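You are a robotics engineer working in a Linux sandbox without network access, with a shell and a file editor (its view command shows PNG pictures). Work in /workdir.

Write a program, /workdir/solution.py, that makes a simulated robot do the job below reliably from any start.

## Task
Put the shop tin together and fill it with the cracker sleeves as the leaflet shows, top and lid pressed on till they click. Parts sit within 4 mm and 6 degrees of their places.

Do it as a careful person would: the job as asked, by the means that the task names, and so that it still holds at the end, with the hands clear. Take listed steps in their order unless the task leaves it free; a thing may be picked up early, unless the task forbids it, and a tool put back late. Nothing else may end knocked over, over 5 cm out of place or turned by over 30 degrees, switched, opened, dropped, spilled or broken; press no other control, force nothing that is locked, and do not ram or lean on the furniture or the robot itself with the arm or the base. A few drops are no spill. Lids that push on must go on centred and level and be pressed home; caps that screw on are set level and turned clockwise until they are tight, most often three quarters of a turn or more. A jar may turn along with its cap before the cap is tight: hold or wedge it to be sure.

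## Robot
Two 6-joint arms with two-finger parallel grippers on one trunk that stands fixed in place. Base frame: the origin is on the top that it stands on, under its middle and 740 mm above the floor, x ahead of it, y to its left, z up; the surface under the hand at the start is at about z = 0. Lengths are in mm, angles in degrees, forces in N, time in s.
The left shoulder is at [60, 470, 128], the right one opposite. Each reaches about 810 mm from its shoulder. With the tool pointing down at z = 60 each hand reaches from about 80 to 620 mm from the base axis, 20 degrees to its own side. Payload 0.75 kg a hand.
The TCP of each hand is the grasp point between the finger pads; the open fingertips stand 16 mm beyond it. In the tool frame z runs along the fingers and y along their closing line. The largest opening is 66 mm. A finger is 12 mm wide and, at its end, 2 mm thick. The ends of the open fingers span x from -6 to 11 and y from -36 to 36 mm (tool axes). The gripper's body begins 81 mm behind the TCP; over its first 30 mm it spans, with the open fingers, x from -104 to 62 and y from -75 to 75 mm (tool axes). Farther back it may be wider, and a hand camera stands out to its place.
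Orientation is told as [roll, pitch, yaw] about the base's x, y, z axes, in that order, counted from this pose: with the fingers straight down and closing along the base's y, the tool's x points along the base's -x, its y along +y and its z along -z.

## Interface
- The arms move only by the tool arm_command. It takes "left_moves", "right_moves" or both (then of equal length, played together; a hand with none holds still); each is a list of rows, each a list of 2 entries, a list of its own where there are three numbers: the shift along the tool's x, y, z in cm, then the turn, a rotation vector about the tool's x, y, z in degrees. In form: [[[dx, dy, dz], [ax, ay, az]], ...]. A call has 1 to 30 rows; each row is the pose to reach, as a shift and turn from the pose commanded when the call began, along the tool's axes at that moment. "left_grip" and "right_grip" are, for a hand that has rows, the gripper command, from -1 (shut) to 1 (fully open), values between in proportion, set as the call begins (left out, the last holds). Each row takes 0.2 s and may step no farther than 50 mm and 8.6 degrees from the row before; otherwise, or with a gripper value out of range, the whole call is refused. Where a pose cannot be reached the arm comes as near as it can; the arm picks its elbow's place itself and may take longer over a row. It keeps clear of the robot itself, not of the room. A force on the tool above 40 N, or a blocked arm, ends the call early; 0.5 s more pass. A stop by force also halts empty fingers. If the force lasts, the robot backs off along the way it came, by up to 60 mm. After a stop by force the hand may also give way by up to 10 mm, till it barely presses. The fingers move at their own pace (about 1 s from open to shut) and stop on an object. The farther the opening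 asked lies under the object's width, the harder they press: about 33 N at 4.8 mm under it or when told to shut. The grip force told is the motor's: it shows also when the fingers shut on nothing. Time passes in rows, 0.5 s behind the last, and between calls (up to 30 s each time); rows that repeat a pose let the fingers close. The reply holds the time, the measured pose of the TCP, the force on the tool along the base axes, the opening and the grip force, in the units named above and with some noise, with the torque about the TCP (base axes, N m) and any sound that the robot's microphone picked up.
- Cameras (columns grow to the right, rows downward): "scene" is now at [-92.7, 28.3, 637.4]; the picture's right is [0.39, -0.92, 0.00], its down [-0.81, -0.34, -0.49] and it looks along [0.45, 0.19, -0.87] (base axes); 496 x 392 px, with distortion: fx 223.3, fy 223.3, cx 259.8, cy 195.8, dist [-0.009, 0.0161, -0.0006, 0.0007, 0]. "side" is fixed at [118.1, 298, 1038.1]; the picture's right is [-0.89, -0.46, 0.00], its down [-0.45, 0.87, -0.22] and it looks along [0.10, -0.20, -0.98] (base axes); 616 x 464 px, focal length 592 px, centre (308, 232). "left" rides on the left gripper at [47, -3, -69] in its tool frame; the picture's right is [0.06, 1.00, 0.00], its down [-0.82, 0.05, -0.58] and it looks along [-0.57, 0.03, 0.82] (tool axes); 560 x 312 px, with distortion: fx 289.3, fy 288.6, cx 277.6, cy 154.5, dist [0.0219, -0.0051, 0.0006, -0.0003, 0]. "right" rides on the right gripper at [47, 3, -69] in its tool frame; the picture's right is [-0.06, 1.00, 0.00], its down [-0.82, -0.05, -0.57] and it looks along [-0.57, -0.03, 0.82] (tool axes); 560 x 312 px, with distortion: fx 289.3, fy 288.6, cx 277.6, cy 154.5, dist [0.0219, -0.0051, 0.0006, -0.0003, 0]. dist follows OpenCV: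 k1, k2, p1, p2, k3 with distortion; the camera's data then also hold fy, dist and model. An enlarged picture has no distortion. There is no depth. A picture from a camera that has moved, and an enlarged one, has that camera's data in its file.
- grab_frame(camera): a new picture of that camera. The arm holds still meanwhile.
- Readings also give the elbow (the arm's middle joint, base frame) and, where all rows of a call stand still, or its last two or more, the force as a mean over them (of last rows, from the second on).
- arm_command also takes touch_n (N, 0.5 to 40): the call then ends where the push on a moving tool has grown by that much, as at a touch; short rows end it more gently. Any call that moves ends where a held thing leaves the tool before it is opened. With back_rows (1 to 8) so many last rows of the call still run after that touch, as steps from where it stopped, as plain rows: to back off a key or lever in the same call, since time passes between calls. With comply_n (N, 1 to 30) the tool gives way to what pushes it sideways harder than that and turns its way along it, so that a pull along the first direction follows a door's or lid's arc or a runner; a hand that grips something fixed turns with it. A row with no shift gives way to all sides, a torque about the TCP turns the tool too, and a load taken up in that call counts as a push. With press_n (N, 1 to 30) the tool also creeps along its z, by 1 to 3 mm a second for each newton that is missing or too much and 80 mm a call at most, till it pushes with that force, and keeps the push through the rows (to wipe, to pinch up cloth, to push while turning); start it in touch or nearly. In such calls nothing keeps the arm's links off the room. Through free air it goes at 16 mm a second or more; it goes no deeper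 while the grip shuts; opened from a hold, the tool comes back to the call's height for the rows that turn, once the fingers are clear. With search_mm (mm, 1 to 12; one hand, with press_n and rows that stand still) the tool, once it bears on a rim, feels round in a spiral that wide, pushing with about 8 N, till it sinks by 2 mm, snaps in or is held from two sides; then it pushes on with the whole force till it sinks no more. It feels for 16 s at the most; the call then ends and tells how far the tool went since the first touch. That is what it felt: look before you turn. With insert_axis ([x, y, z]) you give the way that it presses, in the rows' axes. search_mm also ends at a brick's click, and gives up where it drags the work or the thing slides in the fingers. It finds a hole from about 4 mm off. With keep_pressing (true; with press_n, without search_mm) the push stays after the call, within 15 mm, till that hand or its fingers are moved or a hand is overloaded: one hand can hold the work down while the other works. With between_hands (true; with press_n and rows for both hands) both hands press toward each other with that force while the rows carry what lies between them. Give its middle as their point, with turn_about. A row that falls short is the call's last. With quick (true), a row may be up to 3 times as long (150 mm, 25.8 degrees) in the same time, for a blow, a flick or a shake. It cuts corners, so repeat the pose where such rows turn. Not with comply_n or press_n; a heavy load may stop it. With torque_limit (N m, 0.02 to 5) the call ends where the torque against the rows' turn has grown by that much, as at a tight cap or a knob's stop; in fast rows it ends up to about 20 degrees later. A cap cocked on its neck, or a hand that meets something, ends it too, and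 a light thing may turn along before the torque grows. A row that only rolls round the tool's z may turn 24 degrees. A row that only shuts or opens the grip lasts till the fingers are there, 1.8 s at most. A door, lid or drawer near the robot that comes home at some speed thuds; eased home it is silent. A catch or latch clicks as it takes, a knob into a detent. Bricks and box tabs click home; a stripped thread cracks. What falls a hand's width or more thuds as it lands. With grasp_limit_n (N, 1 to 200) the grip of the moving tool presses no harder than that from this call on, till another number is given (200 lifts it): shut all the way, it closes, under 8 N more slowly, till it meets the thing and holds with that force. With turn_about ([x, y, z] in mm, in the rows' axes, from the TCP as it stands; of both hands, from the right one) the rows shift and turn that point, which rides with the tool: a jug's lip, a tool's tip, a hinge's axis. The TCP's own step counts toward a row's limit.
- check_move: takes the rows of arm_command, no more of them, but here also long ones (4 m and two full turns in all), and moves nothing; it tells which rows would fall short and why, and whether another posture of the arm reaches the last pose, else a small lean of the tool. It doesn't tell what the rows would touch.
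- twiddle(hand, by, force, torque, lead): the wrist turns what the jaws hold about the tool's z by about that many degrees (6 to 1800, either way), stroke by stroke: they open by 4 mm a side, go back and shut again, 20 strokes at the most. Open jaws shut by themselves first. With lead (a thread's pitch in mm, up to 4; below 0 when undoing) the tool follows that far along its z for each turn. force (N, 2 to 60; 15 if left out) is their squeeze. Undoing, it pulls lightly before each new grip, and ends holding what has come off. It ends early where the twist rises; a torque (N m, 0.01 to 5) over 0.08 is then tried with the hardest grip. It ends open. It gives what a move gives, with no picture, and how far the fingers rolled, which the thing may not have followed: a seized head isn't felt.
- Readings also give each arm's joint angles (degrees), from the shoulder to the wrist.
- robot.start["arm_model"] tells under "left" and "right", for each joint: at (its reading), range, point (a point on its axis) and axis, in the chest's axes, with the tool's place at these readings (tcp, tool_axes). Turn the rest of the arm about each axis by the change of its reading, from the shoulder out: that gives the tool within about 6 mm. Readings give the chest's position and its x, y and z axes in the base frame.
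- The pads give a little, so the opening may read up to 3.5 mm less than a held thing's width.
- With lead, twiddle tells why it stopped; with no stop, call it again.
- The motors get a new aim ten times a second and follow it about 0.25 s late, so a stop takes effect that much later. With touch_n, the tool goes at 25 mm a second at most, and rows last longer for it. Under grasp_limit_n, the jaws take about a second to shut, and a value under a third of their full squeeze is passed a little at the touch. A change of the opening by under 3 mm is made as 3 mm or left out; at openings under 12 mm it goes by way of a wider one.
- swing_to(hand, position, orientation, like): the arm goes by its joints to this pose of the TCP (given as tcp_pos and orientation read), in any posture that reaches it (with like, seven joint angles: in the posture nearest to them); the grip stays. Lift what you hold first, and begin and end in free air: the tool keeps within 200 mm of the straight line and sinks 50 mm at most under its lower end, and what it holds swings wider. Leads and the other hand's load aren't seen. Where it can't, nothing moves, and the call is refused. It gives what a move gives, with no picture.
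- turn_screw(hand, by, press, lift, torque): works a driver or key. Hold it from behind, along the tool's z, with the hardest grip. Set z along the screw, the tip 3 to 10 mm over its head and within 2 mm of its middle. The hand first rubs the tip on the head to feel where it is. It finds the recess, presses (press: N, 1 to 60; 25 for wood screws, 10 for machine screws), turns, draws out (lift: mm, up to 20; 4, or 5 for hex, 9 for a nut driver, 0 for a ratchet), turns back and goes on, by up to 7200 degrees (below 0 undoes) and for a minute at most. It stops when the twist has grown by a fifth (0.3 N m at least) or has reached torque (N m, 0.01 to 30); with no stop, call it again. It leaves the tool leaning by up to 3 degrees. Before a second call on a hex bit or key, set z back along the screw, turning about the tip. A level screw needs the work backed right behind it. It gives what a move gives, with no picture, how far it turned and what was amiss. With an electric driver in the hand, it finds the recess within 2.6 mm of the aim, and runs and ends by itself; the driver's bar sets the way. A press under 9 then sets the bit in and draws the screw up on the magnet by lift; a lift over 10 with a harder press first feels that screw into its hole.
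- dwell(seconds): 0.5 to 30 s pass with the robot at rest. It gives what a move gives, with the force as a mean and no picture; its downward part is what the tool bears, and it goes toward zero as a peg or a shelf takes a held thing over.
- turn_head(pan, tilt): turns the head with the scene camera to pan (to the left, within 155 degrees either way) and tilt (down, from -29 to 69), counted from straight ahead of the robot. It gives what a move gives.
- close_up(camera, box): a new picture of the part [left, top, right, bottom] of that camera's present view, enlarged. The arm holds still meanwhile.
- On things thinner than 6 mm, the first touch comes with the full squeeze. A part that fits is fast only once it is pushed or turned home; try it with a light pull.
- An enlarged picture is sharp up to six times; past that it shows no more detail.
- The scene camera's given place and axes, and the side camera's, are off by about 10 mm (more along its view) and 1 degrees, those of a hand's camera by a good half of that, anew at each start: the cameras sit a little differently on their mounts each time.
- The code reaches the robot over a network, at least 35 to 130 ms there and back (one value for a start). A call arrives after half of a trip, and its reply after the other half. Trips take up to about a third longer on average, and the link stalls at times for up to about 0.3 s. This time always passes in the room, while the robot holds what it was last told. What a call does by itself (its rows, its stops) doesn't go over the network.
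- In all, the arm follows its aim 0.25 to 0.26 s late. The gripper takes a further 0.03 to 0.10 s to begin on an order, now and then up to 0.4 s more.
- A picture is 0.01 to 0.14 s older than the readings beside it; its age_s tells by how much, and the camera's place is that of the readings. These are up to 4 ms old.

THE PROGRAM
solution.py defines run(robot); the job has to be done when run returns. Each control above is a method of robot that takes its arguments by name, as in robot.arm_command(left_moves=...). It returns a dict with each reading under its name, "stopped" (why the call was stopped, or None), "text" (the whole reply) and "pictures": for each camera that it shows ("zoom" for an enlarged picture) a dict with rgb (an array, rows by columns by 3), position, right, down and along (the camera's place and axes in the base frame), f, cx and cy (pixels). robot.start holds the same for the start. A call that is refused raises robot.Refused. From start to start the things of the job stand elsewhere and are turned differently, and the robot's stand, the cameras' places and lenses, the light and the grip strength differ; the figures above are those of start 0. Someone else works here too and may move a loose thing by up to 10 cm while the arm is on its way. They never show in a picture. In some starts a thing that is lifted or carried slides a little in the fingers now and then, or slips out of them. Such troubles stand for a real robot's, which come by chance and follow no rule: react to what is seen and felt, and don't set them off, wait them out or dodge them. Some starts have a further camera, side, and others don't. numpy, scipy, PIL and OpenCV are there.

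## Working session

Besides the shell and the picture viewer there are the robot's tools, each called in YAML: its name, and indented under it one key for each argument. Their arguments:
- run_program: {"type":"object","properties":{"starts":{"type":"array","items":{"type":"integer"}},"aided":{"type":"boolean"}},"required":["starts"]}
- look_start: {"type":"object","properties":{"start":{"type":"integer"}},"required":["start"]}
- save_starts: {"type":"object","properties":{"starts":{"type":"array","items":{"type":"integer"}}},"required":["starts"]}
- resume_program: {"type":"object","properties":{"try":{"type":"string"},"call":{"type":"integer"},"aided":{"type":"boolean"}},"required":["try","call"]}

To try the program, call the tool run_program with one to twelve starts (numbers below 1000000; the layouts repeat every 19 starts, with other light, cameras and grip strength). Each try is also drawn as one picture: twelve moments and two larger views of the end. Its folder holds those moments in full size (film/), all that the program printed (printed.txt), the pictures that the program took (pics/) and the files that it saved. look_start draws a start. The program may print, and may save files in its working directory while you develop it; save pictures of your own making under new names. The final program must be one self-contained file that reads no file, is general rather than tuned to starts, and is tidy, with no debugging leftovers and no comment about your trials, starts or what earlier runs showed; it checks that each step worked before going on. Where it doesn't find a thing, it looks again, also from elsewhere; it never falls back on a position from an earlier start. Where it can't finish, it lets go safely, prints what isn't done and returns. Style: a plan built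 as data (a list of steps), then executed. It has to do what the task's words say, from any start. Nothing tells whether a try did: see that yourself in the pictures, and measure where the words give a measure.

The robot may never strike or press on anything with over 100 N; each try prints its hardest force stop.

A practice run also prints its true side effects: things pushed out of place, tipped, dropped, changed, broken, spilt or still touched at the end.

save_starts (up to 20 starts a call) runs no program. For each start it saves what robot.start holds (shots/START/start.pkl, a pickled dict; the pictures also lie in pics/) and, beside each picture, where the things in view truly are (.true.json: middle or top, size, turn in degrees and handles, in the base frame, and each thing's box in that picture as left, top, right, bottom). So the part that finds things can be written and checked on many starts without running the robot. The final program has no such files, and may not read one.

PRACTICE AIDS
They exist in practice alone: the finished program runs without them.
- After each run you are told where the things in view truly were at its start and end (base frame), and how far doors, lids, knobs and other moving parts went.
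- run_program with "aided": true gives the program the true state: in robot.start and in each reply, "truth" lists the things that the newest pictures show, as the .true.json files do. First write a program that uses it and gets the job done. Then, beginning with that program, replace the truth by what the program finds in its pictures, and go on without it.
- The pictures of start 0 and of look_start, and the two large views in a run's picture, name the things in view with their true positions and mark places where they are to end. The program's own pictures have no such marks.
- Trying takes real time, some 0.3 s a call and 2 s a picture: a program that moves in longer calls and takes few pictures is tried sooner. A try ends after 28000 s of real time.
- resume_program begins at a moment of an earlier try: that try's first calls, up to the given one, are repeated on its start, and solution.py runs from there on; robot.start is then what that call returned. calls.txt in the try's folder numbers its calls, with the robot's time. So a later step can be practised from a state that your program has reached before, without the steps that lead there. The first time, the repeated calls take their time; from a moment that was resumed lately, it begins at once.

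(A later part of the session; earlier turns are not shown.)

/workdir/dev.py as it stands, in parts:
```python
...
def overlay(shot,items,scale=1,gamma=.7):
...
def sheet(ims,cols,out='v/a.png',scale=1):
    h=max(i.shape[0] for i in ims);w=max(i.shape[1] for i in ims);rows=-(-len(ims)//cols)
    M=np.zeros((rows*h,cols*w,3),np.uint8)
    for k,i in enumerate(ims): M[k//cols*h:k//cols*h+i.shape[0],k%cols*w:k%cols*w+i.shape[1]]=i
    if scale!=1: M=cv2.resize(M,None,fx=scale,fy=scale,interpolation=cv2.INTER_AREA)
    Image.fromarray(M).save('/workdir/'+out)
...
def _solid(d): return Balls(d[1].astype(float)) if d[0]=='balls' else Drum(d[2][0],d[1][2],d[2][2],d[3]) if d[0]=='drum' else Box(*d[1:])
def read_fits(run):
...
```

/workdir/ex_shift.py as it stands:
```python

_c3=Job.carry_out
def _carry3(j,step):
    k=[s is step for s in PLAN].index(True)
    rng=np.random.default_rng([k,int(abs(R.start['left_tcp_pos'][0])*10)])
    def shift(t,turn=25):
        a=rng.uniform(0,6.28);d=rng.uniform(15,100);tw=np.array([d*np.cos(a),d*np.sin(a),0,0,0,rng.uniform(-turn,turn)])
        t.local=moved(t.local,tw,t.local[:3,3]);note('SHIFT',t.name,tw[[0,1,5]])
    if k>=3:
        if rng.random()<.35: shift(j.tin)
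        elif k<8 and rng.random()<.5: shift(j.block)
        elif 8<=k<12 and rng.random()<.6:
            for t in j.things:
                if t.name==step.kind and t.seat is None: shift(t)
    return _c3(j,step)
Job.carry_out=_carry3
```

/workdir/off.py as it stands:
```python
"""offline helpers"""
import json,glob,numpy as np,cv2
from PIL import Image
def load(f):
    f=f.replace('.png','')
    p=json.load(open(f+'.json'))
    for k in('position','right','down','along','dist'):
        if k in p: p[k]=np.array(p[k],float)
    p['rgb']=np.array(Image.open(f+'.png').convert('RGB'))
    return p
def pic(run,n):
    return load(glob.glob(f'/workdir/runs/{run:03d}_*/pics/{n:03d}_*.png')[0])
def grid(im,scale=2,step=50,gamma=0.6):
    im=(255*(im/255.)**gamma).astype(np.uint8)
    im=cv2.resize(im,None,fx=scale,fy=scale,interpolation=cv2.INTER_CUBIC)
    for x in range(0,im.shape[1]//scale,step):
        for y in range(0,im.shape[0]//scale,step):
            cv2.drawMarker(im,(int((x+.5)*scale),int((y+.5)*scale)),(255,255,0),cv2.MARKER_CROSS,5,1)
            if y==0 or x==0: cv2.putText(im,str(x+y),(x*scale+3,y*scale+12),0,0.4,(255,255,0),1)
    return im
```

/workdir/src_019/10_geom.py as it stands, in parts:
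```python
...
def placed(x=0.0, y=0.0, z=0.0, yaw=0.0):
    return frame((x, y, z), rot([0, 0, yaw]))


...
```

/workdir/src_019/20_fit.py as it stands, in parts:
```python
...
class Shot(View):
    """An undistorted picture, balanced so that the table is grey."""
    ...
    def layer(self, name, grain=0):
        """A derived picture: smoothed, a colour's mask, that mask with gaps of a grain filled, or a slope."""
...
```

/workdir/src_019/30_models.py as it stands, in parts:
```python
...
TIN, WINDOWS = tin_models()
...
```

run_program:
  starts: [1018,1019,1020,1021,1022,1023]
  aided: true

```text
start 1018: the program ran to its end; ended at 1685 s after 1099 calls; force stops 0; side effects: none; picture: runs/023_start1018/film.png
truly, at the start (base frame, mm): blue shop tin middle [177.0, 21.0, 58.0], turned 5.0 degrees; clear pane middle [226.0, 196.0, 74.0], turned -97.0 degrees; clear pane middle [271.0, 191.0, 74.0], turned -97.0 degrees; clear pane middle [316.0, 186.0, 74.0], turned -97.0 degrees; white divider middle [358.0, 181.0, 62.0], turned -97.0 degrees; brown divider middle [403.0, 176.0, 62.0], turned -97.0 degrees; green cracker sleeve middle [399.0, -2.0, 63.0], turned 66.0 degrees; green cracker sleeve middle [482.0, 101.0, 63.0], turned 153.0 degrees; pink cracker sleeve middle [443.0, -201.0, 63.0], turned -73.0 degrees; pink cracker sleeve middle [561.0, -224.0, 63.0], turned 72.0 degrees; blue tin top middle [273.0, -181.0, 26.0], turned 150.0 degrees; red tin lid middle [249.0, 328.0, 20.0], turned 166.0 degrees; slotted block middle [314.0, 186.0, 17.0], turned -97.0 degrees; small green cracker middle [271.0, -335.0, 14.0], turned -90.0 degrees; small green cracker middle [356.0, -335.0, 14.0], turned -20.0 degrees; tin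 leaflet middle [641.0, 70.0, 133.0], turned -90.0 degrees
truly, at the end (base frame, mm): blue shop tin middle [176.0, 23.0, 58.0], turned 4.0 degrees; clear pane middle [181.0, -40.0, 66.0], turned -176.0 degrees; clear pane middle [239.0, 26.0, 66.0], turned -86.0 degrees; clear pane middle [113.0, 18.0, 66.0], turned -86.0 degrees; white divider middle [176.0, 23.0, 54.0], turned 4.0 degrees; brown divider middle [177.0, 24.0, 54.0], turned -86.0 degrees; green cracker sleeve middle [147.0, -11.0, 67.0], turned 70.0 degrees; green cracker sleeve middle [206.0, 56.0, 67.0], turned 157.0 degrees; pink cracker sleeve middle [144.0, 52.0, 67.0], turned -69.0 degrees; pink cracker sleeve middle [210.0, -7.0, 67.0], turned -167.0 degrees; blue tin top middle [176.0, 23.0, 131.0], turned -176.0 degrees; red tin lid middle [176.0, 23.0, 163.0], turned 125.0 degrees; bamboo post middle [228.0, -558.0, 69.0], turned -90.0 degrees; small yellow cracker middle [271.0, -421.0, 14.0], turned -60.0 degrees; small green cracker middle [271.0, -335.0, 14.0], turned -90.0 degrees; small yellow cracker middle [356.0, -421.0, 14.0], turned 10.0 degrees
While trying to fit the right pane: the tin is not where it was.
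While trying to fit the left pane: the tin is not where it was.
While trying to fit the white divider: the block is not where it was.
While trying to put a pink sleeve in at the back left: the pink sleeve is not where it was.
While trying to put a pink sleeve in at the back left: the pink sleeve is not where it was.
While trying to put a pink sleeve in at the front right: the pink sleeve is not where it was.
While trying to put a green sleeve in at the back right: the green sleeve is not where it was.
While trying to put a green sleeve in at the front left: the green sleeve is not where it was.
While trying to put a green sleeve in at the front left: the tin is not where it was.
While trying to put the top on and press it till it clicks: the top is not where it was.
While trying to put the top on and press it till it clicks: the tin is not where it was.
The tin is put together, filled and closed.

start 1019: the program ran to its end; ended at 1391 s after 946 calls; force stops 0; side effects: none; picture: runs/023_start1019/film.png
truly, at the start (base frame, mm): blue shop tin middle [235.0, 21.0, 58.0], turned 87.0 degrees; clear pane middle [243.0, 185.0, 74.0], turned -90.0 degrees; clear pane middle [288.0, 185.0, 74.0], turned -90.0 degrees; clear pane middle [333.0, 185.0, 74.0], turned -90.0 degrees; white divider middle [376.0, 185.0, 62.0], turned -90.0 degrees; brown divider middle [421.0, 185.0, 62.0], turned -90.0 degrees; green cracker sleeve middle [411.0, -43.0, 63.0], turned -114.0 degrees; green cracker sleeve middle [409.0, 59.0, 63.0], turned 18.0 degrees; pink cracker sleeve middle [412.0, -169.0, 63.0], turned -175.0 degrees; pink cracker sleeve middle [602.0, -212.0, 63.0], turned -107.0 degrees; blue tin top middle [268.0, -181.0, 26.0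], turned -175.0 degrees; red tin lid middle [125.0, 247.0, 20.0], turned 94.0 degrees; slotted block middle [331.0, 185.0, 17.0], turned -90.0 degrees; tin leaflet middle [627.0, 101.0, 133.0], turned -92.0 degrees; small green cracker middle [271.0, -335.0, 14.0], turned -90.0 degrees; small green cracker middle [356.0, -335.0, 14.0], turned -20.0 degrees
truly, at the end (base frame, mm): blue shop tin middle [236.0, 20.0, 58.0], turned 87.0 degrees; clear pane middle [298.0, 16.0, 66.0], turned -93.0 degrees; clear pane middle [241.0, 83.0, 66.0], turned -3.0 degrees; clear pane middle [233.0, -42.0, 66.0], turned -3.0 degrees; white divider middle [236.0, 20.0, 54.0], turned -93.0 degrees; brown divider middle [237.0, 20.0, 54.0], turned -4.0 degrees; green cracker sleeve middle [264.0, -12.0, 67.0], turned -28.0 degrees; green cracker sleeve middle [208.0, 52.0, 67.0], turned 0.0 degrees; pink cracker sleeve middle [202.0, -10.0, 67.0], turned -149.0 degrees; pink cracker sleeve middle [269.0, 49.0, 67.0], turned -96.0 degrees; blue tin top middle [236.0, 20.0, 131.0], turned 177.0 degrees; red tin lid middle [236.0, 20.0, 163.0], turned 90.0 degrees; bamboo post middle [228.0, -558.0, 69.0], turned -90.0 degrees; small yellow cracker middle [271.0, -421.0, 14.0], turned -60.0 degrees; small green cracker middle [271.0, -335.0, 14.0], turned -90.0 degrees; small yellow cracker middle [356.0, -421.0, 14.0], turned 10.0 degrees
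While trying to fit the front pane: the tin is not where it was.
While trying to fit the front pane: out of the left arm's reach.
While trying to fit the right pane: the tin is not where it was.
While trying to fit the white divider: the block is not where it was.
While trying to put a pink sleeve in at the back left: the tin is not where it was.
While trying to put a pink sleeve in at the front right: the pink sleeve is not where it was.
While trying to put a green sleeve in at the front left: the green sleeve is not where it was.
The tin is put together, filled and closed.

start 1020: the program ran to its end; ended at 1609 s after 1135 calls; force stops 0; side effects: none; picture: runs/023_start1020/film.png
truly, at the start (base frame, mm): blue shop tin middle [330.0, 4.0, 58.0], turned 85.0 degrees; clear pane middle [220.0, 173.0, 74.0], turned -87.0 degrees; clear pane middle [265.0, 175.0, 74.0], turned -87.0 degrees; clear pane middle [310.0, 178.0, 74.0], turned -87.0 degrees; white divider middle [353.0, 180.0, 62.0], turned -87.0 degrees; brown divider middle [398.0, 183.0, 62.0], turned -87.0 degrees; green cracker sleeve middle [478.0, -1.0, 63.0], turned 54.0 degrees; green cracker sleeve middle [486.0, -122.0, 63.0], turned 92.0 degrees; pink cracker sleeve middle [363.0, -189.0, 63.0], turned -79.0 degrees; pink cracker sleeve middle [475.0, -204.0, 63.0], turned 174.0 degrees; blue tin top middle [130.0, -167.0, 26.0], turned -167.0 degrees; red tin lid middle [212.0, 339.0, 20.0], turned -145.0 degrees; slotted block middle [308.0, 178.0, 17.0], turned -87.0 degrees; small green cracker middle [356.0, -335.0, 14.0], turned -20.0 degrees; small green cracker middle [271.0, -335.0, 14.0], turned -90.0 degrees; small green cracker middle [441.0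, -335.0, 14.0], turned 50.0 degrees
truly, at the end (base frame, mm): blue shop tin middle [330.0, 5.0, 58.0], turned 85.0 degrees; clear pane middle [392.0, -1.0, 66.0], turned -95.0 degrees; clear pane middle [335.0, 68.0, 66.0], turned -5.0 degrees; clear pane middle [325.0, -57.0, 66.0], turned 176.0 degrees; white divider middle [330.0, 4.0, 54.0], turned -95.0 degrees; brown divider middle [329.0, 5.0, 54.0], turned -5.0 degrees; green cracker sleeve middle [359.0, -27.0, 67.0], turned 51.0 degrees; green cracker sleeve middle [302.0, 40.0, 67.0], turned 117.0 degrees; pink cracker sleeve middle [297.0, -23.0, 67.0], turned -9.0 degrees; pink cracker sleeve middle [364.0, 33.0, 67.0], turned 167.0 degrees; blue tin top middle [330.0, 5.0, 131.0], turned 175.0 degrees; red tin lid middle [330.0, 5.0, 163.0], turned -179.0 degrees; bamboo post middle [228.0, -558.0, 69.0], turned -90.0 degrees; small yellow cracker middle [271.0, -421.0, 14.0], turned -60.0 degrees; small green cracker middle [271.0, -335.0, 14.0], turned -90.0 degrees; small yellow cracker middle [356.0, -421.0, 14.0], turned 10.0 degrees
While trying to fit the front pane: the tin is not where it was.
While trying to fit the front pane: the pane cannot be brought to its seat in this grip.
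While trying to fit the right pane: the block is not where it was.
While trying to fit the left pane: the tin is not where it was.
While trying to fit the white divider: the block is not where it was.
While trying to put a pink sleeve in at the back left: the pink sleeve is not where it was.
While trying to put a pink sleeve in at the front right: the pink sleeve is not where it was.
While trying to put a green sleeve in at the back right: the green sleeve is not where it was.
While trying to put a green sleeve in at the back right: the green sleeve is not where it was.
While trying to put a green sleeve in at the front left: the green sleeve is not where it was.
While trying to put the lid on and press it till it clicks: the lid is not where it was.
The tin is put together, filled and closed.

start 1021: the program ran to its end; ended at 1560 s after 1057 calls; force stops 0; side effects: none; picture: runs/023_start1021/film.png
truly, at the start (base frame, mm): blue shop tin middle [307.0, 63.0, 58.0], turned -69.0 degrees; clear pane middle [282.0, 225.0, 74.0], turned -78.0 degrees; clear pane middle [326.0, 234.0, 74.0], turned -78.0 degrees; clear pane middle [370.0, 244.0, 74.0], turned -78.0 degrees; white divider middle [411.0, 253.0, 62.0], turned -78.0 degrees; brown divider middle [455.0, 262.0, 62.0], turned -78.0 degrees; green cracker sleeve middle [126.0, 80.0, 63.0], turned -128.0 degrees; green cracker sleeve middle [476.0, -32.0, 63.0], turned -156.0 degrees; pink cracker sleeve middle [552.0, -284.0, 63.0], turned -85.0 degrees; pink cracker sleeve middle [468.0, -167.0, 63.0], turned -133.0 degrees; blue tin top middle [341.0, -139.0, 26.0], turned 4.0 degrees; red tin lid middle [236.0, 422.0, 20.0], turned -124.0 degrees; slotted block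 middle [367.0, 243.0, 17.0], turned -78.0 degrees; small green cracker middle [271.0, -285.0, 14.0], turned -90.0 degrees; small green cracker middle [356.0, -285.0, 14.0], turned -20.0 degrees; small green cracker middle [441.0, -285.0, 14.0], turned 50.0 degrees
truly, at the end (base frame, mm): blue shop tin middle [307.0, 64.0, 58.0], turned -69.0 degrees; clear pane middle [249.0, 41.0, 66.0], turned -70.0 degrees; clear pane middle [285.0, 122.0, 66.0], turned 21.0 degrees; clear pane middle [328.0, 5.0, 66.0], turned 21.0 degrees; white divider middle [307.0, 64.0, 54.0], turned -69.0 degrees; brown divider middle [307.0, 64.0, 54.0], turned 21.0 degrees; green cracker sleeve middle [347.0, 45.0, 67.0], turned -153.0 degrees; green cracker sleeve middle [266.0, 81.0, 67.0], turned -135.0 degrees; pink cracker sleeve middle [325.0, 103.0, 67.0], turned -35.0 degrees; pink cracker sleeve middle [289.0, 24.0, 67.0], turned -97.0 degrees; blue tin top middle [307.0, 64.0, 131.0], turned 20.0 degrees; red tin lid middle [307.0, 64.0, 163.0], turned -178.0 degrees; bamboo post middle [228.0, -508.0, 69.0], turned -90.0 degrees; small yellow cracker middle [271.0, -371.0, 14.0], turned -60.0 degrees; small yellow cracker middle [356.0, -371.0, 14.0], turned 10.0 degrees; post holder middle [228.0, -590.0, 10.0], turned -90.0 degrees
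While trying to fit the front pane: the block is not where it was.
While trying to fit the right pane: the block is not where it was.
While trying to fit the left pane: the tin is not where it was.
While trying to put a pink sleeve in at the back left: the tin is not where it was.
While trying to put a pink sleeve in at the front right: the tin is not where it was.
While trying to put a green sleeve in at the back right: the tin is not where it was.
The tin is put together, filled and closed.

start 1022: the program ran to its end; ended at 1793 s after 1235 calls; force stops 0; side effects: none; picture: runs/023_start1022/film.png
truly, at the start (base frame, mm): blue shop tin middle [269.0, -42.0, 58.0], turned -90.0 degrees; clear pane middle [95.0, 163.0, 74.0], turned -99.0 degrees; clear pane middle [140.0, 156.0, 74.0], turned -99.0 degrees; clear pane middle [184.0, 149.0, 74.0], turned -99.0 degrees; white divider middle [226.0, 142.0, 62.0], turned -99.0 degrees; brown divider middle [271.0, 135.0, 62.0], turned -99.0 degrees; green cracker sleeve middle [120.0, 23.0, 63.0], turned 78.0 degrees; green cracker sleeve middle [389.0, 43.0, 63.0], turned 84.0 degrees; pink cracker sleeve middle [412.0, -136.0, 63.0], turned -114.0 degrees; pink cracker sleeve middle [588.0, -235.0, 63.0], turned -10.0 degrees; blue tin top middle [215.0, -242.0, 26.0], turned -83.0 degrees; red tin lid middle [114.0, 307.0, 20.0], turned -99.0 degrees; slotted block middle [182.0, 149.0, 17.0], turned -99.0 degrees; tin leaflet middle [582.0, 31.0, 133.0], turned -88.0 degrees; small green cracker middle [306.0, -385.0, 14.0], turned -20.0 degrees; small green cracker middle [391.0, -385.0, 14.0], turned 50.0 degrees
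truly, at the end (base frame, mm): blue shop tin middle [269.0, -41.0, 58.0], turned -91.0 degrees; clear pane middle [207.0, -39.0, 66.0], turned -91.0 degrees; clear pane middle [268.0, -104.0, 66.0], turned 179.0 degrees; clear pane middle [270.0, 21.0, 66.0], turned -1.0 degrees; white divider middle [269.0, -41.0, 54.0], turned -90.0 degrees; brown divider middle [269.0, -41.0, 54.0], turned 180.0 degrees; green cracker sleeve middle [301.0, -72.0, 67.0], turned 63.0 degrees; green cracker sleeve middle [237.0, -10.0, 67.0], turned 84.0 degrees; pink cracker sleeve middle [302.0, -11.0, 67.0], turned -88.0 degrees; pink cracker sleeve middle [240.0, -71.0, 67.0], turned 0.0 degrees; blue tin top middle [269.0, -41.0, 131.0], turned -90.0 degrees; red tin lid middle [269.0, -41.0, 163.0], turned -84.0 degrees; small yellow cracker middle [221.0, -471.0, 14.0], turned -60.0 degrees; small green cracker middle [221.0, -385.0, 14.0], turned -90.0 degrees; small yellow cracker middle [306.0, -471.0, 14.0], turned 10.0 degrees; small green cracker middle [306.0, -385.0, 14.0], turned -20.0 degrees
While trying to fit the front pane: the tin is not where it was.
While trying to fit the front pane: the pane cannot be brought to its seat in this grip.
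While trying to fit the right pane: the block is not where it was.
While trying to fit the left pane: the tin is not where it was.
While trying to fit the white divider: the tin is not where it was.
While trying to put a pink sleeve in at the back left: the pink sleeve is not where it was.
While trying to put a pink sleeve in at the front right: the pink sleeve is not where it was.
While trying to put a pink sleeve in at the front right: the tin is not where it was.
While trying to put a pink sleeve in at the front right: the tin is nowhere to be seen.
While trying to put a pink sleeve in at the front right: the pink sleeve does not sit in its seat.
While trying to put a green sleeve in at the back right: the green sleeve is not where it was.
The tin is put together, filled and closed.

start 1023: the program ran to its end; ended at 1863 s after 1345 calls; force stops 0; side effects: none; picture: runs/023_start1023/film.png
truly, at the start (base frame, mm): blue shop tin middle [242.0, 16.0, 58.0], turned -94.0 degrees; clear pane middle [57.0, 193.0, 74.0], turned -97.0 degrees; clear pane middle [102.0, 187.0, 74.0], turned -97.0 degrees; clear pane middle [147.0, 181.0, 74.0], turned -97.0 degrees; white divider middle [189.0, 176.0, 62.0], turned -97.0 degrees; brown divider middle [234.0, 170.0, 62.0], turned -97.0 degrees; green cracker sleeve middle [550.0, -169.0, 63.0], turned 130.0 degrees; green cracker sleeve middle [392.0, -101.0, 63.0], turned -33.0 degrees; pink cracker sleeve middle [387.0, 131.0, 63.0], turned 145.0 degrees; pink cracker sleeve middle [405.0, -187.0, 63.0], turned -4.0 degrees; blue tin top middle [160.0, -175.0, 26.0], turned 10.0 degrees; red tin lid middle [295.0, 331.0, 20.0], turned 78.0 degrees; tin leaflet middle [584.0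, 112.0, 133.0], turned -93.0 degrees; slotted block middle [144.0, 182.0, 17.0], turned -97.0 degrees; small green cracker middle [221.0, -335.0, 14.0], turned -90.0 degrees; small green cracker middle [306.0, -335.0, 14.0], turned -20.0 degrees
truly, at the end (base frame, mm): blue shop tin middle [246.0, 19.0, 58.0], turned -93.0 degrees; clear pane middle [182.0, 21.0, 66.0], turned -93.0 degrees; clear pane middle [248.0, 81.0, 66.0], turned -3.0 degrees; clear pane middle [242.0, -43.0, 66.0], turned 178.0 degrees; white divider middle [245.0, 19.0, 54.0], turned -92.0 degrees; brown divider middle [244.0, 19.0, 54.0], turned -3.0 degrees; green cracker sleeve middle [277.0, -12.0, 67.0], turned 158.0 degrees; green cracker sleeve middle [217.0, 53.0, 67.0], turned -20.0 degrees; pink cracker sleeve middle [279.0, 49.0, 67.0], turned 113.0 degrees; pink cracker sleeve middle [215.0, -11.0, 67.0], turned 9.0 degrees; blue tin top middle [246.0, 19.0, 131.0], turned -3.0 degrees; red tin lid middle [246.0, 19.0, 163.0], turned 30.0 degrees; bamboo post middle [178.0, -558.0, 69.0], turned -90.0 degrees; small yellow cracker middle [221.0, -421.0, 14.0], turned -60.0 degrees; small yellow cracker middle [306.0, -421.0, 14.0], turned 10.0 degrees; small green cracker middle [221.0, -335.0, 14.0], turned -90.0 degrees
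While trying to fit the front pane: the block is not where it was.
While trying to fit the right pane: the tin is not where it was.
While trying to fit the right pane: the pane cannot be brought to its seat in this grip.
While trying to fit the left pane: the tin is not where it was.
While trying to fit the white divider: the block is not where it was.
While trying to put a pink sleeve in at the front right: the tin is not where it was.
While trying to put a pink sleeve in at the front right: the tin is not where it was.
While trying to put a green sleeve in at the back right: the tin is not where it was.
While trying to put a green sleeve in at the front left: the green sleeve is not where it was.
While trying to put the top on and press it till it clicks: the top does not enter.
While trying to put the top on and press it till it clicks: the top does not enter.
The tin is put together, filled and closed.
```

```bash
cd /workdir; python ev.py 023 | grep "^##\|not in" | cut -c1-260; echo; grep -n "" runs/023_start1023/out.txt | sed -n '/== 12/,/== 13/p' | cut -c1-170; echo; grep -n "" runs/023_start1022/out.txt | sed -n '/== 9/,/== 10/p' | cut -c1-150
```

```text
## 023_start1018 1099/1685 f356 check lid 0.74 177 [0.5 0 pane(63.2,1,0) pane(63.1,-1,0) pane(63.2,-1,0) w(0,0,0;0) b(1,1,0;0) g(-31,-32)=0.9 g(32,31)=1.2 p(-30,31)=1.1 p(32,-32)=1.5 top(0,0,131) lid(0,0,163)
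## 023_start1019 946/1391 f337 check lid 0.71 179 [0.7 0  pane(62.1,-1,-0) pane(63.2,-2,-0) pane(62.1,-0,-0) w(0,0,-0;0) b(0,-1,-0;-1) g(-30,-30)=1.5 g(30,30)=1.5 p(-32,32)=1.6 p(31,-31)=0.5 top(0,0,131) lid(0,0,163)
## 023_start1020 1135/1608 f375 check lid 0.72 180 [0.2 0 pane(62.3,-1,-0) pane(63.2,1,-0) pane(62.2,-0,-0) w(-1,-0,-0;0) b(-0,1,-0;0) g(-29,-32)=1.8 g(32,31)=1.4 p(-31,30)=0.6 p(31,-31)=0.5 top(-0,0,131) lid(-0,0,163)
## 023_start1021 1057/1559 f451 check lid 0.68 180 [-0.7  pane(62.4,1,0) pane(62.0,0,0) pane(62.6,-2,0) w(0,0,0;0) b(0,0,0;0) g(32,31)=1.2 g(-31,-32)=1.3 p(-30,31)=1.1 p(31,-31)=0.2 top(0,0,131) lid(0,0,163)
## 023_start1022 1235/1792 f549 check lid 0.7 179 [-0.1 0 pane(62.0,-1,0) pane(63.0,0,0) pane(62.0,-0,0) w(0,0,0;1) b(0,0,0;1) g(30,33)=1.6 g(-30,-33)=1.6 p(-31,32)=1.5 p(31,-28)=2.6 top(0,0,131) lid(0,0,163)
## 023_start1023 1345/1863 f555 check lid 0.73 178 [-0.4  pane(64.0,1,0) pane(62.0,-1,0) pane(62.1,-1,0) w(0,-1,0;1) b(0,-2,0;0) g(29,33)=2.3 g(-32,-31)=1.5 p(-32,31)=0.8 p(32,-29)=1.7 top(0,0,131) lid(0,0,163)
    1012/1432 f436 not in [-0.42 -0.05] 109.97
    1028/1448 f444 not in [-0.11 0.16] 109.87
    1042/1462 f452 not in [-1.5 -0.7] 109.88
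    1057/1476 f460 not in [0.76 0.7] 109.53
    1093/1527 f472 not in [-1.5 0.8] 109.76
    1113/1548 f480 not in [-0.53 -0.2] 110.22
    1129/1564 f488 not in [-0.24 -0.38] 109.6
    1147/1582 f496 not in [-1.6 -0.7] 109.82
    1185/1636 f508 not in [0.63 -0.69] 109.72
    1204/1656 f516 not in [-1.4 0.9] 109.63

231:968/1378 f422 == 12 put the top on and press it till it clicks real 1872
232:969/1378 f422 take top right lean 0 cost 2.1
233:974/1385 f423 confirm top 0.34 751 [0.05 0.04 0.02] T- [-8 0.8 0.9] tilt 0
234:979/1390 f424 confirm top 0.37 646 [-0.02 0.04 -0.02] T- [-8 0.7 0.9] tilt 0
235:993/1415 f425 confirm tin 0.41 715 [1.5 0.1 0.1] T- [-4.1 -1 0.5] tilt 0
236:995/1415 f428 watch top 0.33 827 [-4.8 -4.7 4.9 0.6 0.2 4.8] z 151.52 open 3.3 T- [-8.4 -4.9 1.3] tilt 0
237:1001/1423 f429 confirm tin 0.43 484 [-0.22 -0.27 -0.16] T- [-5.6 -1.1 0.5] tilt 0
238:1003/1423 f432 watch top 0.32 835 [0.5 0 0.2 0.1 -0.1 0] z 120.76 open 3.3 T- [-3.2 -0.2 -2.6] tilt 0
239:1010/1432 f433 confirm tin 0.46 437 [0.25 0.52 0.21] T- [-4.4 -0.8 0.5] tilt 0
240:1012/1432 f436 watch top 0.32 835 [-0.5 0 0 -0.1 0.7 0.3] z 109.97 open 3.3 T- [-4.6 0 -3] tilt 1
241:1012/1432 f436 not in [-0.42 -0.05] 109.97
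242:1018/1440 f437 confirm tin 0.41 485 [0.21 0.19 0.2] T- [-4.6 -0.3 0.5] tilt 0
243:1020/1440 f440 watch top 0.32 831 [0 -0.2 0.4 -0.2 0 -0.1] z 121.01 open 3.3 T- [-4.3 -0.3 -2.7] tilt 1
244:1026/1448 f441 confirm tin 0.47 433 [0.36 0.38 0.08] T- [-4.8 -0.5 0.5] tilt 0
245:1028/1448 f444 watch top 0.31 834 [-0.5 0.2 0.2 0.1 0.8 -0.1] z 109.87 open 3.3 T- [-4.4 0.3 -2.8] tilt 1
246:1028/1448 f444 not in [-0.11 0.16] 109.87
247:1032/1453 f445 confirm tin 0.41 564 [0.29 0.37 0.26] T- [-5.2 -0.9 0.5] tilt 0
248:1034/1453 f448 watch top 0.31 833 [0.3 -0.6 -0.3 -0.5 -0.4 0] z 122.2 open 3.3 T- [-3.5 -1 -3.6] tilt 1
249:1040/1462 f449 confirm tin 0.46 437 [0.17 0.19 0.04] T- [-4.5 -0.3 0.5] tilt 0
250:1042/1462 f452 watch top 0.31 835 [-0.2 0.7 0.3 0.2 0.3 0.1] z 109.88 open 3.3 T- [-4.6 0.3 -2.6] tilt 1
251:1042/1462 f452 not in [-1.5 -0.7] 109.88
252:1047/1468 f453 confirm tin 0.44 485 [-0.11 -0.13 -0.09] T- [-4.6 -0.5 0.5] tilt 0
253:1049/1468 f456 watch top 0.32 831 [0 -0.5 -0.2 -0.1 -0.3 -0.1] z 119.58 open 3.3 T- [-4 -0.3 -3.8] tilt 1
254:1055/1476 f457 confirm tin 0.48 437 [0.17 0.33 0.18] T- [-4.5 -0.3 0.5] tilt 0
255:1057/1476 f460 watch top 0.32 834 [0 0.4 0.4 0.1 0.4 0.2] z 109.53 open 3.3 T- [-4.1 0 -3.2] tilt 1
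256:1057/1476 f460 not in [0.76 0.7] 109.53
257:1058/1480 f460 TROUBLE the top does not enter
258:1074/1510 f461 confirm tin 0.42 682 [0.17 -0.15 -0.05] T- [-4.7 -0.7 0.5] tilt 0
259:1076/1510 f464 watch top 0.32 832 [-0.2 -0.7 -0.2 -0.7 -0.2 -0.2] z 143.77 open 3.3 T- [-4 -0.5 -4] tilt 1
260:1081/1516 f465 confirm tin 0.46 569 [-0.22 -0.12 -0.09] T- [-4.9 -0.5 0.5] tilt 0
261:1083/1516 f468 watch top 0.32 833 [0.4 -0.1 0.5 0.1 0 0.1] z 121.84 open 3.3 T- [-3.7 -0.9 -3.4] tilt 0
262:1091/1527 f469 confirm tin 0.46 439 [0.25 0.2 0.09] T- [-4.7 -0.4 0.5] tilt 0
263:1093/1527 f472 watch top 0.31 835 [-0.3 0.4 -0.2 0.1 0.2 0.2] z 109.76 open 3.3 T- [-4.8 0.1 -4] tilt 1
264:1093/1527 f472 not in [-1.5 0.8] 109.76
265:1103/1540 f473 confirm tin 0.43 487 [-0.01 -0.1 -0.07] T- [-4.9 -0.6 0.5] tilt 0
266:1105/1540 f476 watch top 0.3 831 [0.1 -0.1 0 -0.2 0 -0.2] z 121.52 open 3.3 T- [-3.7 -0.1 -3.5] tilt 1
267:1111/1548 f477 confirm tin 0.46 441 [0.13 0.34 0.2] T- [-4.9 -0.5 0.5] tilt 0
268:1113/1548 f480 watch top 0.31 833 [0 -0.2 0.1 0 0.1 0.2] z 110.22 open 3.3 T- [-4.4 -0.6 -3.2] tilt 0
269:1113/1548 f480 not in [-0.53 -0.2] 110.22
270:1119/1556 f481 confirm tin 0.43 488 [-0.17 -0.29 -0.21] T- [-5 -0.8 0.5] tilt 0
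271:1121/1556 f484 watch top 0.3 833 [-0.4 0.1 -0.4 0 0 -0.1] z 120.69 open 3.3 T- [-4.3 0.3 -4.1] tilt 1
272:1127/1564 f485 confirm tin 0.47 440 [0.22 0.29 0.14] T- [-4.9 -0.5 0.5] tilt 0
273:1129/1564 f488 watch top 0.31 834 [0.4 0.5 0.4 0.2 0.1 -0.2] z 109.6 open 3.3 T- [-3.2 0.4 -3.3] tilt 1
274:1129/1564 f488 not in [-0.24 -0.38] 109.6
275:1136/1573 f489 confirm tin 0.4 528 [0 -0.02 0.01] T- [-5.1 -0.8 0.5] tilt 0
276:1138/1573 f492 watch top 0.31 833 [0.2 -0.6 0 -0.2 -0.1 0.2] z 121.61 open 3.3 T- [-3.7 -1.1 -3.6] tilt 1
277:1145/1582 f493 confirm tin 0.47 435 [0.16 0.26 0.1] T- [-5.1 -0.8 0.5] tilt 0
278:1147/1582 f496 watch top 0.31 834 [-0.5 0.4 0.2 0.1 0.4 0.2] z 109.82 open 3.3 T- [-4.4 0.5 -2.6] tilt 1
279:1147/1582 f496 not in [-1.6 -0.7] 109.82
280:1148/1586 f496 TROUBLE the top does not enter
281:1164/1617 f497 confirm tin 0.41 754 [0.12 0.08 0.07] T- [-5.2 -1.1 0.5] tilt 0
282:1166/1617 f500 watch top 0.34 831 [0 -0.6 -0.7 -0.4 -0.1 -0.1] z 147.89 open 3.3 T- [-3.6 -1.1 -3.6] tilt 0
283:1171/1623 f501 confirm tin 0.42 504 [0 0.04 -0.02] T- [-5.4 -1.1 0.5] tilt 0
284:1173/1623 f504 watch top 0.31 833 [0.3 0.2 0.2 0.1 -0.2 -0.1] z 121.93 open 3.3 T- [-3.6 -0.7 -2.8] tilt 0
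285:1183/1636 f505 confirm tin 0.46 438 [-0.05 0.11 0.02] T- [-5.4 -1.2 0.5] tilt 0
286:1185/1636 f508 watch top 0.31 834 [-0.2 0.3 0.6 0.3 0.2 0.2] z 109.72 open 3.3 T- [-3.8 0.1 -3.2] tilt 1
287:1185/1636 f508 not in [0.63 -0.69] 109.72
288:1192/1646 f509 confirm tin 0.43 527 [0.12 0.24 0.15] T- [-5.3 -0.3 0.5] tilt 0
289:1194/1646 f512 watch top 0.31 833 [-0.8 0 0.1 -0.2 0.1 0] z 121.62 open 3.3 T- [-5.1 -0.6 -3.6] tilt 1
290:1202/1656 f513 confirm tin 0.48 437 [0.26 0.23 0.12] T- [-4.4 -0.5 0.5] tilt 0
291:1204/1656 f516 watch top 0.31 834 [0.5 0 -0.4 0 0.4 0.3] z 109.63 open 3.3 T- [-3.9 -0.5 -3] tilt 1
292:1204/1656 f516 not in [-1.4 0.9] 109.63
293:1210/1664 f517 confirm tin 0.47 484 [0.05 -0.12 -0.04] T- [-4.7 -0.8 0.5] tilt 0
294:1212/1664 f520 watch top 0.31 831 [0.1 -0.5 0 -0.2 -0.3 -0.1] z 119.59 open 3.3 T- [-4.3 -0.6 -3.6] tilt 1
295:1220/1675 f521 confirm tin 0.47 437 [0.27 0.41 0.16] T- [-4.7 -0.7 0.5] tilt 0
296:1222/1675 f524 watch top 0.31 833 [0.1 0 0 0 0.3 0.4] z 109.43 open 3.3 T- [-3.6 0 -3.5] tilt 1
297:1232/1691 f527 check top 0.33 995 [-0.8 -0.3 3.5 -0.3 0.3 0.1] 2 T- [-5 -1.1 1.5] tilt 0
298:1233/1697 f527 press left 0
299:1239/1705 f528 confirm tin 0.6 201 [0.2 0.38 0.27] T- [-5 -1.1 0.5] tilt 0
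300:1257/1733 f528 pressed 10 [251.3 18.4 159.9] 0
301:1258/1736 f528 !! snap None
302:1258/1736 f528 pressed 18 [251.2 18.3 158.7] 1
303:1264/1746 f531 check top 0.49 479 [0.3 -0.3 0.1 -0.1 0 -0.6] 1 T- [-5.2 -1.4 0.5] tilt 0
304:1264/1746 f531 == 13 put the lid on and press it till it clicks real 2419

131:587/917 f220 == 9 put a pink sleeve in at the front right real 1204
132:588/917 f220 take pink sleeve right lean 48 cost 12.72
133:594/932 f221 confirm pink sleeve 0.01 499 [-0.5 -4.1 0] T- [-59.4 -25.6 0] tilt 0
134:594/932 f221 TROUBLE the pink sleeve is not where it was
135:606/950 f224 cand pink sleeve scene 0.3 0.03 224 [650.3 -215.9] -13.5
136:608/950 f227 cand pink sleeve scene 0.54 0.78 280 [592.4 -234.1] -0.03
137:608/950 f227 take pink sleeve right lean 24 cost 7.04
138:613/962 f228 confirm pink sleeve 0.5 466 [-0.46 0.34 -0.01] T- [-4.4 -0.9 0] tilt 0
139:618/966 f229 confirm pink sleeve 0.47 393 [-1.2 0.2 0] T- [-3.9 -1.3 0] tilt 0
140:632/994 f230 confirm tin 0.01 936 [0.72 -0.48 0.2] T- [80.3 -5.6 0.5] tilt 0
141:632/994 f230 TROUBLE the tin is not where it was
142:642/1011 f233 cand tin scene 0.3 0.09 603 [197.5 -44.6] -89.41
143:644/1011 f236 cand tin scene 0.35 0 647 [735 381] -90
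144:646/1011 f239 cand tin scene 0.25 0 623 [735 -284] -90
145:648/1011 f242 cand tin scene 0.2 0 635 [217 -466] -54
146:650/1011 f245 cand tin scene 0.15 0 295 [728 290] -90
147:652/1011 f248 cand tin scene 0.13 0 735 [714 451] -90
148:654/1011 f251 cand tin scene 0.13 0 749 [735 -389] -90
149:660/1029 f254 cand tin left 0.3 0.11 351 [190.2 -47.6] -83.02
150:662/1029 f257 cand tin left 0.29 0 0 [623 -480] -81
151:664/1029 f260 cand tin left 0.25 0 563 [275.4 -456.8] -63.54
152:666/1029 f263 cand tin left 0.21 0 0 [602 -410] -90
153:668/1029 f266 cand tin left 0.14 0 0 [567 -347] -90
154:670/1029 f269 cand tin left 0.12 0 0 [686 -445] -99
155:672/1029 f272 cand tin left 0.11 0.01 453 [329.7 -398.2] -93.71
156:679/1046 f275 cand tin left 0.3 0 0 [188.7 -35.4] -77.3
157:681/1046 f278 cand tin left 0.37 0 526 [644 -480] -36
158:683/1046 f281 cand tin left 0.31 0 517 [721 -480] -63
159:685/1046 f284 cand tin left 0.16 0 296 [574 -466] -63
160:687/1046 f287 cand tin left 0.16 0 406 [707 -410] -45
161:689/1046 f290 cand tin left 0.16 0.13 305 [355.9 -44.4] -90.06
162:691/1046 f293 cand tin left 0.12 0.03 363 [544.1 113.6] -67.68
163:698/1065 f296 cand tin left 0.3 0.07 421 [178.6 -41.3] -74.57
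164:700/1065 f299 cand tin left 0.24 0 124 [315 -403] -63
165:702/1065 f302 cand tin left 0.21 0 0 [399 -410] -81
166:704/1065 f305 cand tin left 0.15 0 0 [413 -480] -90
167:706/1065 f308 cand tin left 0.13 0 306 [266 -459] -72
168:708/1065 f311 cand tin left 0.09 0 100 [336 -473] -90
169:710/1065 f314 cand tin left 0.08 0.11 315 [357 -44.1] -89.58
170:717/1081 f317 cand tin left 0.3 0.13 118 [178.5 -22.3] -79.98
171:719/1081 f320 cand tin left 0.11 0.07 59 [488.1 76.8] -51.83
172:721/1081 f323 cand tin left 0.11 0 75 [315 556] -54
173:723/1081 f326 cand tin left 0.1 0 73 [448 556] -117
174:725/1081 f329 cand tin left 0.1 0.18 91 [280.8 50.8] -106.01
175:727/1081 f332 cand tin left 0.07 0 21 [336 94] -99
176:729/1081 f335 cand tin left 0.07 0.1 93 [302.6 -0.1] -56.29
177:730/1091 f335 TROUBLE the tin is nowhere to be seen
178:736/1095 f338 cand tin scene 0.3 0.07 590 [189.1 -44.6] -89.59
179:738/1095 f341 cand tin scene 0.35 0 647 [735 381] -90
180:740/1095 f344 cand tin scene 0.24 0 623 [735 -284] -90
181:742/1095 f347 cand tin scene 0.2 0 632 [217 -466] -54
182:744/1095 f350 cand tin scene 0.15 0 295 [728 290] -90
183:746/1095 f353 cand tin scene 0.12 0 749 [735 -382] -90
184:748/1095 f356 cand tin scene 0.12 0 735 [714 451] -90
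185:754/1113 f359 cand tin left 0.3 0.11 348 [189.9 -48.2] -83.12
186:756/1113 f362 cand tin left 0.28 0 0 [630 -480] -90
187:758/1113 f365 cand tin left 0.25 0 586 [272.9 -459.6] -62.94
188:760/1113 f368 cand tin left 0.22 0 0 [602 -410] -90
189:762/1113 f371 cand tin left 0.15 0 0 [567 -347] -90
190:764/1113 f374 cand tin left 0.12 0.01 464 [329.6 -398.2] -93.46
191:766/1113 f377 cand tin left 0.11 0 0 [700 -459] -45
192:773/1130 f380 cand tin left 0.3 0 0 [188.7 -35.4] -77.3
193:775/1130 f383 cand tin left 0.38 0 530 [644 -480] -36
194:777/1130 f386 cand tin left 0.29 0 494 [721 -473] -63
195:779/1130 f389 cand tin left 0.18 0 347 [574 -466] -54
196:781/1130 f392 cand tin left 0.17 0.13 305 [355.6 -44.5] -90.02
197:783/1130 f395 cand tin left 0.12 0 571 [679 -410] -99
198:785/1130 f398 cand tin left 0.12 0.04 377 [541.9 113.3] -67.78
199:792/1149 f401 cand tin left 0.3 0.07 423 [178.6 -41.2] -74.63
200:794/1149 f404 cand tin left 0.22 0 37 [336 -396] -63
201:796/1149 f407 cand tin left 0.15 0 189 [301 -459] -90
202:798/1149 f410 cand tin left 0.14 0 0 [385 -452] -81
203:800/1149 f413 cand tin left 0.11 0 0 [406 -382] -99
204:802/1149 f416 cand tin left 0.1 0.12 321 [356.9 -43.6] -89.53
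205:804/1149 f419 cand tin left 0.08 0.51 421 [268.5 -43.9] -90.04
206:811/1173 f420 confirm tin 0.41 1285 [-0.57 -0.18 0.3] T- [0.5 2.9 0.5] tilt 0
207:814/1173 f423 watch pink sleeve 0.73 414 [14.4 14.4 0.5 9.3 -9.7 -0.1] z 147.62 open 47.2 T- [4.3 6.9 -1.1] tilt 16
208:819/1180 f424 confirm tin 0.43 1266 [0.06 -0.04 -0.01] T- [1.1 3.1 0.5] tilt 0
209:822/1180 f427 watch pink sleeve 0.74 604 [-1 -0.6 1.9 0.1 -0.1 0] z 137.08 open 47.2 T- [-0.3 2.8 -0.2] tilt 2
210:830/1191 f428 confirm tin 0.43 1224 [0 0.02 0.01] T- [1 3.1 0.5] tilt 0
211:833/1191 f431 watch pink sleeve 0.75 618 [0.1 0 -0.1 0.1 -0.1 0] z 105.75 open 47.2 T- [1.1 3.1 -1.8] tilt 2
212:841/1210 f431 down drop 2 left 1.02
213:843/1211 f431 release true [31.5 -28.5 70] tilt 2 est [30.7 -30.8 71.7] 0.14
214:850/1220 f431 released true [30.5 -26.5 67] tilt 0 est [31 -31 67] 0
215:853/1224 f434 check pink sleeve 0.81 414 [4.3 1.6 1.6 0 0 0] 2 T- [4.8 4.3 0] tilt 0
216:857/1232 f437 check pink sleeve 0.77 630 [4.5 1.8 0.8 0 0 0] 3 T- [4.8 4.3 0] tilt 0
217:862/1243 f440 check pink sleeve 0.75 898 [4.4 2.1 1.3 0 0 0] 4 T- [4.8 4.3 0] tilt 0
218:862/1243 f440 TROUBLE the pink sleeve does not sit in its seat
219:867/1251 f440 take pink sleeve right lean 0 cost 8.64
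220:872/1265 f441 confirm tin 0.35 990 [0.39 -0.23 -0.14] T- [1 3.1 0.5] tilt 0
221:877/1270 f442 confirm tin 0.36 917 [-0.05 0.17 0.14] T- [0.6 3.3 0.5] tilt 0
222:890/1297 f443 confirm tin 0.44 1229 [-0.33 0.14 0.04] T- [0.7 3.2 0.5] tilt 0
223:893/1297 f446 watch pink sleeve 0.75 521 [-1.7 0.2 0 0 0.2 0] z 146.7 open 48.3 T- [-1.2 2.2 -0.7] tilt 0
224:901/1307 f447 confirm tin 0.43 1206 [0.1 0 0.01] T- [1 3 0.5] tilt 0
225:904/1307 f450 watch pink sleeve 0.76 620 [0.1 -0.4 0.3 0 0.1 0] z 135.97 open 48.3 T- [0.7 1.8 -0.7] tilt 1
226:913/1320 f451 confirm tin 0.42 1155 [-0.19 0.01 0.02] T- [0.9 3 0.5] tilt 0
227:916/1320 f454 watch pink sleeve 0.76 676 [-0.1 -0.1 0.2 0 0 0] z 107.15 open 48.3 T- [0.8 2.5 -0.9] tilt 0
228:924/1338 f454 down drop 2 left -0.36
229:927/1341 f454 release true [31.5 -29.5 68] tilt 0 est [29.9 -29.9 68.8] 0.05
230:934/1349 f454 released true [31.5 -28.5 67] tilt 0 est [31 -31 67] 0
231:937/1354 f457 check pink sleeve 0.79 432 [2.3 0.5 1.5 0 0 0] 2 T- [2.9 3.2 0] tilt 0
232:939/1364 f457 SHIFT green sleeve [22.1 -67.5 -5.7]
233:939/1364 f457 SHIFT green sleeve [-89.1 1.1 21.7]
234:939/1364 f457 == 10 put a green sleeve in at the back right real 1887
```

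```bash
cd /workdir && cat > t_find.py <<'E'
from dev import *
L,F=read_fits('023_start1022');byn={l[0]:l for l in L}
n=max(k for k in byn if k<641 and byn[k][1]=='close_up')
f=F[231];(tag,pose,bl)=f['shots'][0]
import dev
s=Shot(load(byn[n][3]['file']),pose,tag[2],[dev._solid(d) for d in bl]);print(n,byn[n][2])
sheet([overlay(s,[(TIN,placed(269,-42,0,-90))]),np.uint8(255*np.dstack([s.layer('blue',2),s.layer('brown',2),s.layer('pink',2)]))],2,scale=1.3)
E
python t_find.py; python - <<'E'
import glob,re,numpy as np
for nm in ('top','lid'):
    Z=[]
    for f in sorted(glob.glob('runs/019*/out.txt')+glob.glob('runs/02[03]*/out.txt')):
        m=re.findall(r'watch %s .* z ([\d.]+) open'%nm,open(f).read())
        Z.append(float(m[-1]))
    print(nm,np.sort(Z).round(1).tolist())
for nm in ('top','lid','sleeve','pane','divider'):
    Z=[float(m.split()[2]) for f in sorted(glob.glob('runs/019*/out.txt')+glob.glob('runs/02[03]*/out.txt')) for m in re.findall(r'check [a-z ]*%s \S+ \S+ \[(.*?)\]'%nm,open(f).read())]
    print('check',nm,np.percentile(Z,[0,5,50,95,100]).round(1))
E
```

```text
640 {'camera': 'scene', 'box': [40, 95, 431, 279]}
top [106.5, 106.6, 106.8, 106.8, 106.9, 107.2, 107.2, 107.3, 107.4, 107.4, 107.4, 107.5, 107.6, 107.7, 107.8, 107.8, 107.8, 108.0, 108.1, 108.1, 108.4, 108.4, 109.0, 109.0, 109.2, 109.4]
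lid [141.7, 142.5, 142.7, 142.9, 143.0, 143.0, 143.2, 143.4, 143.4, 143.5, 143.5, 143.5, 143.6, 143.6, 143.7, 143.7, 143.7, 143.8, 143.8, 143.9, 143.9, 144.0, 144.2, 144.3, 145.7, 146.0]
check top [-1.3 -0.9  0.1  2.6  3.5]
check lid [-1.7 -1.3 -0.4  0.6  2.1]
check sleeve [-0.1  0.8  1.5  3.2  3.5]
check pane [-6.1 -1.   0.5  1.6  2.6]
check divider [-1.6 -1.3  0.1  0.9  4.9]
```

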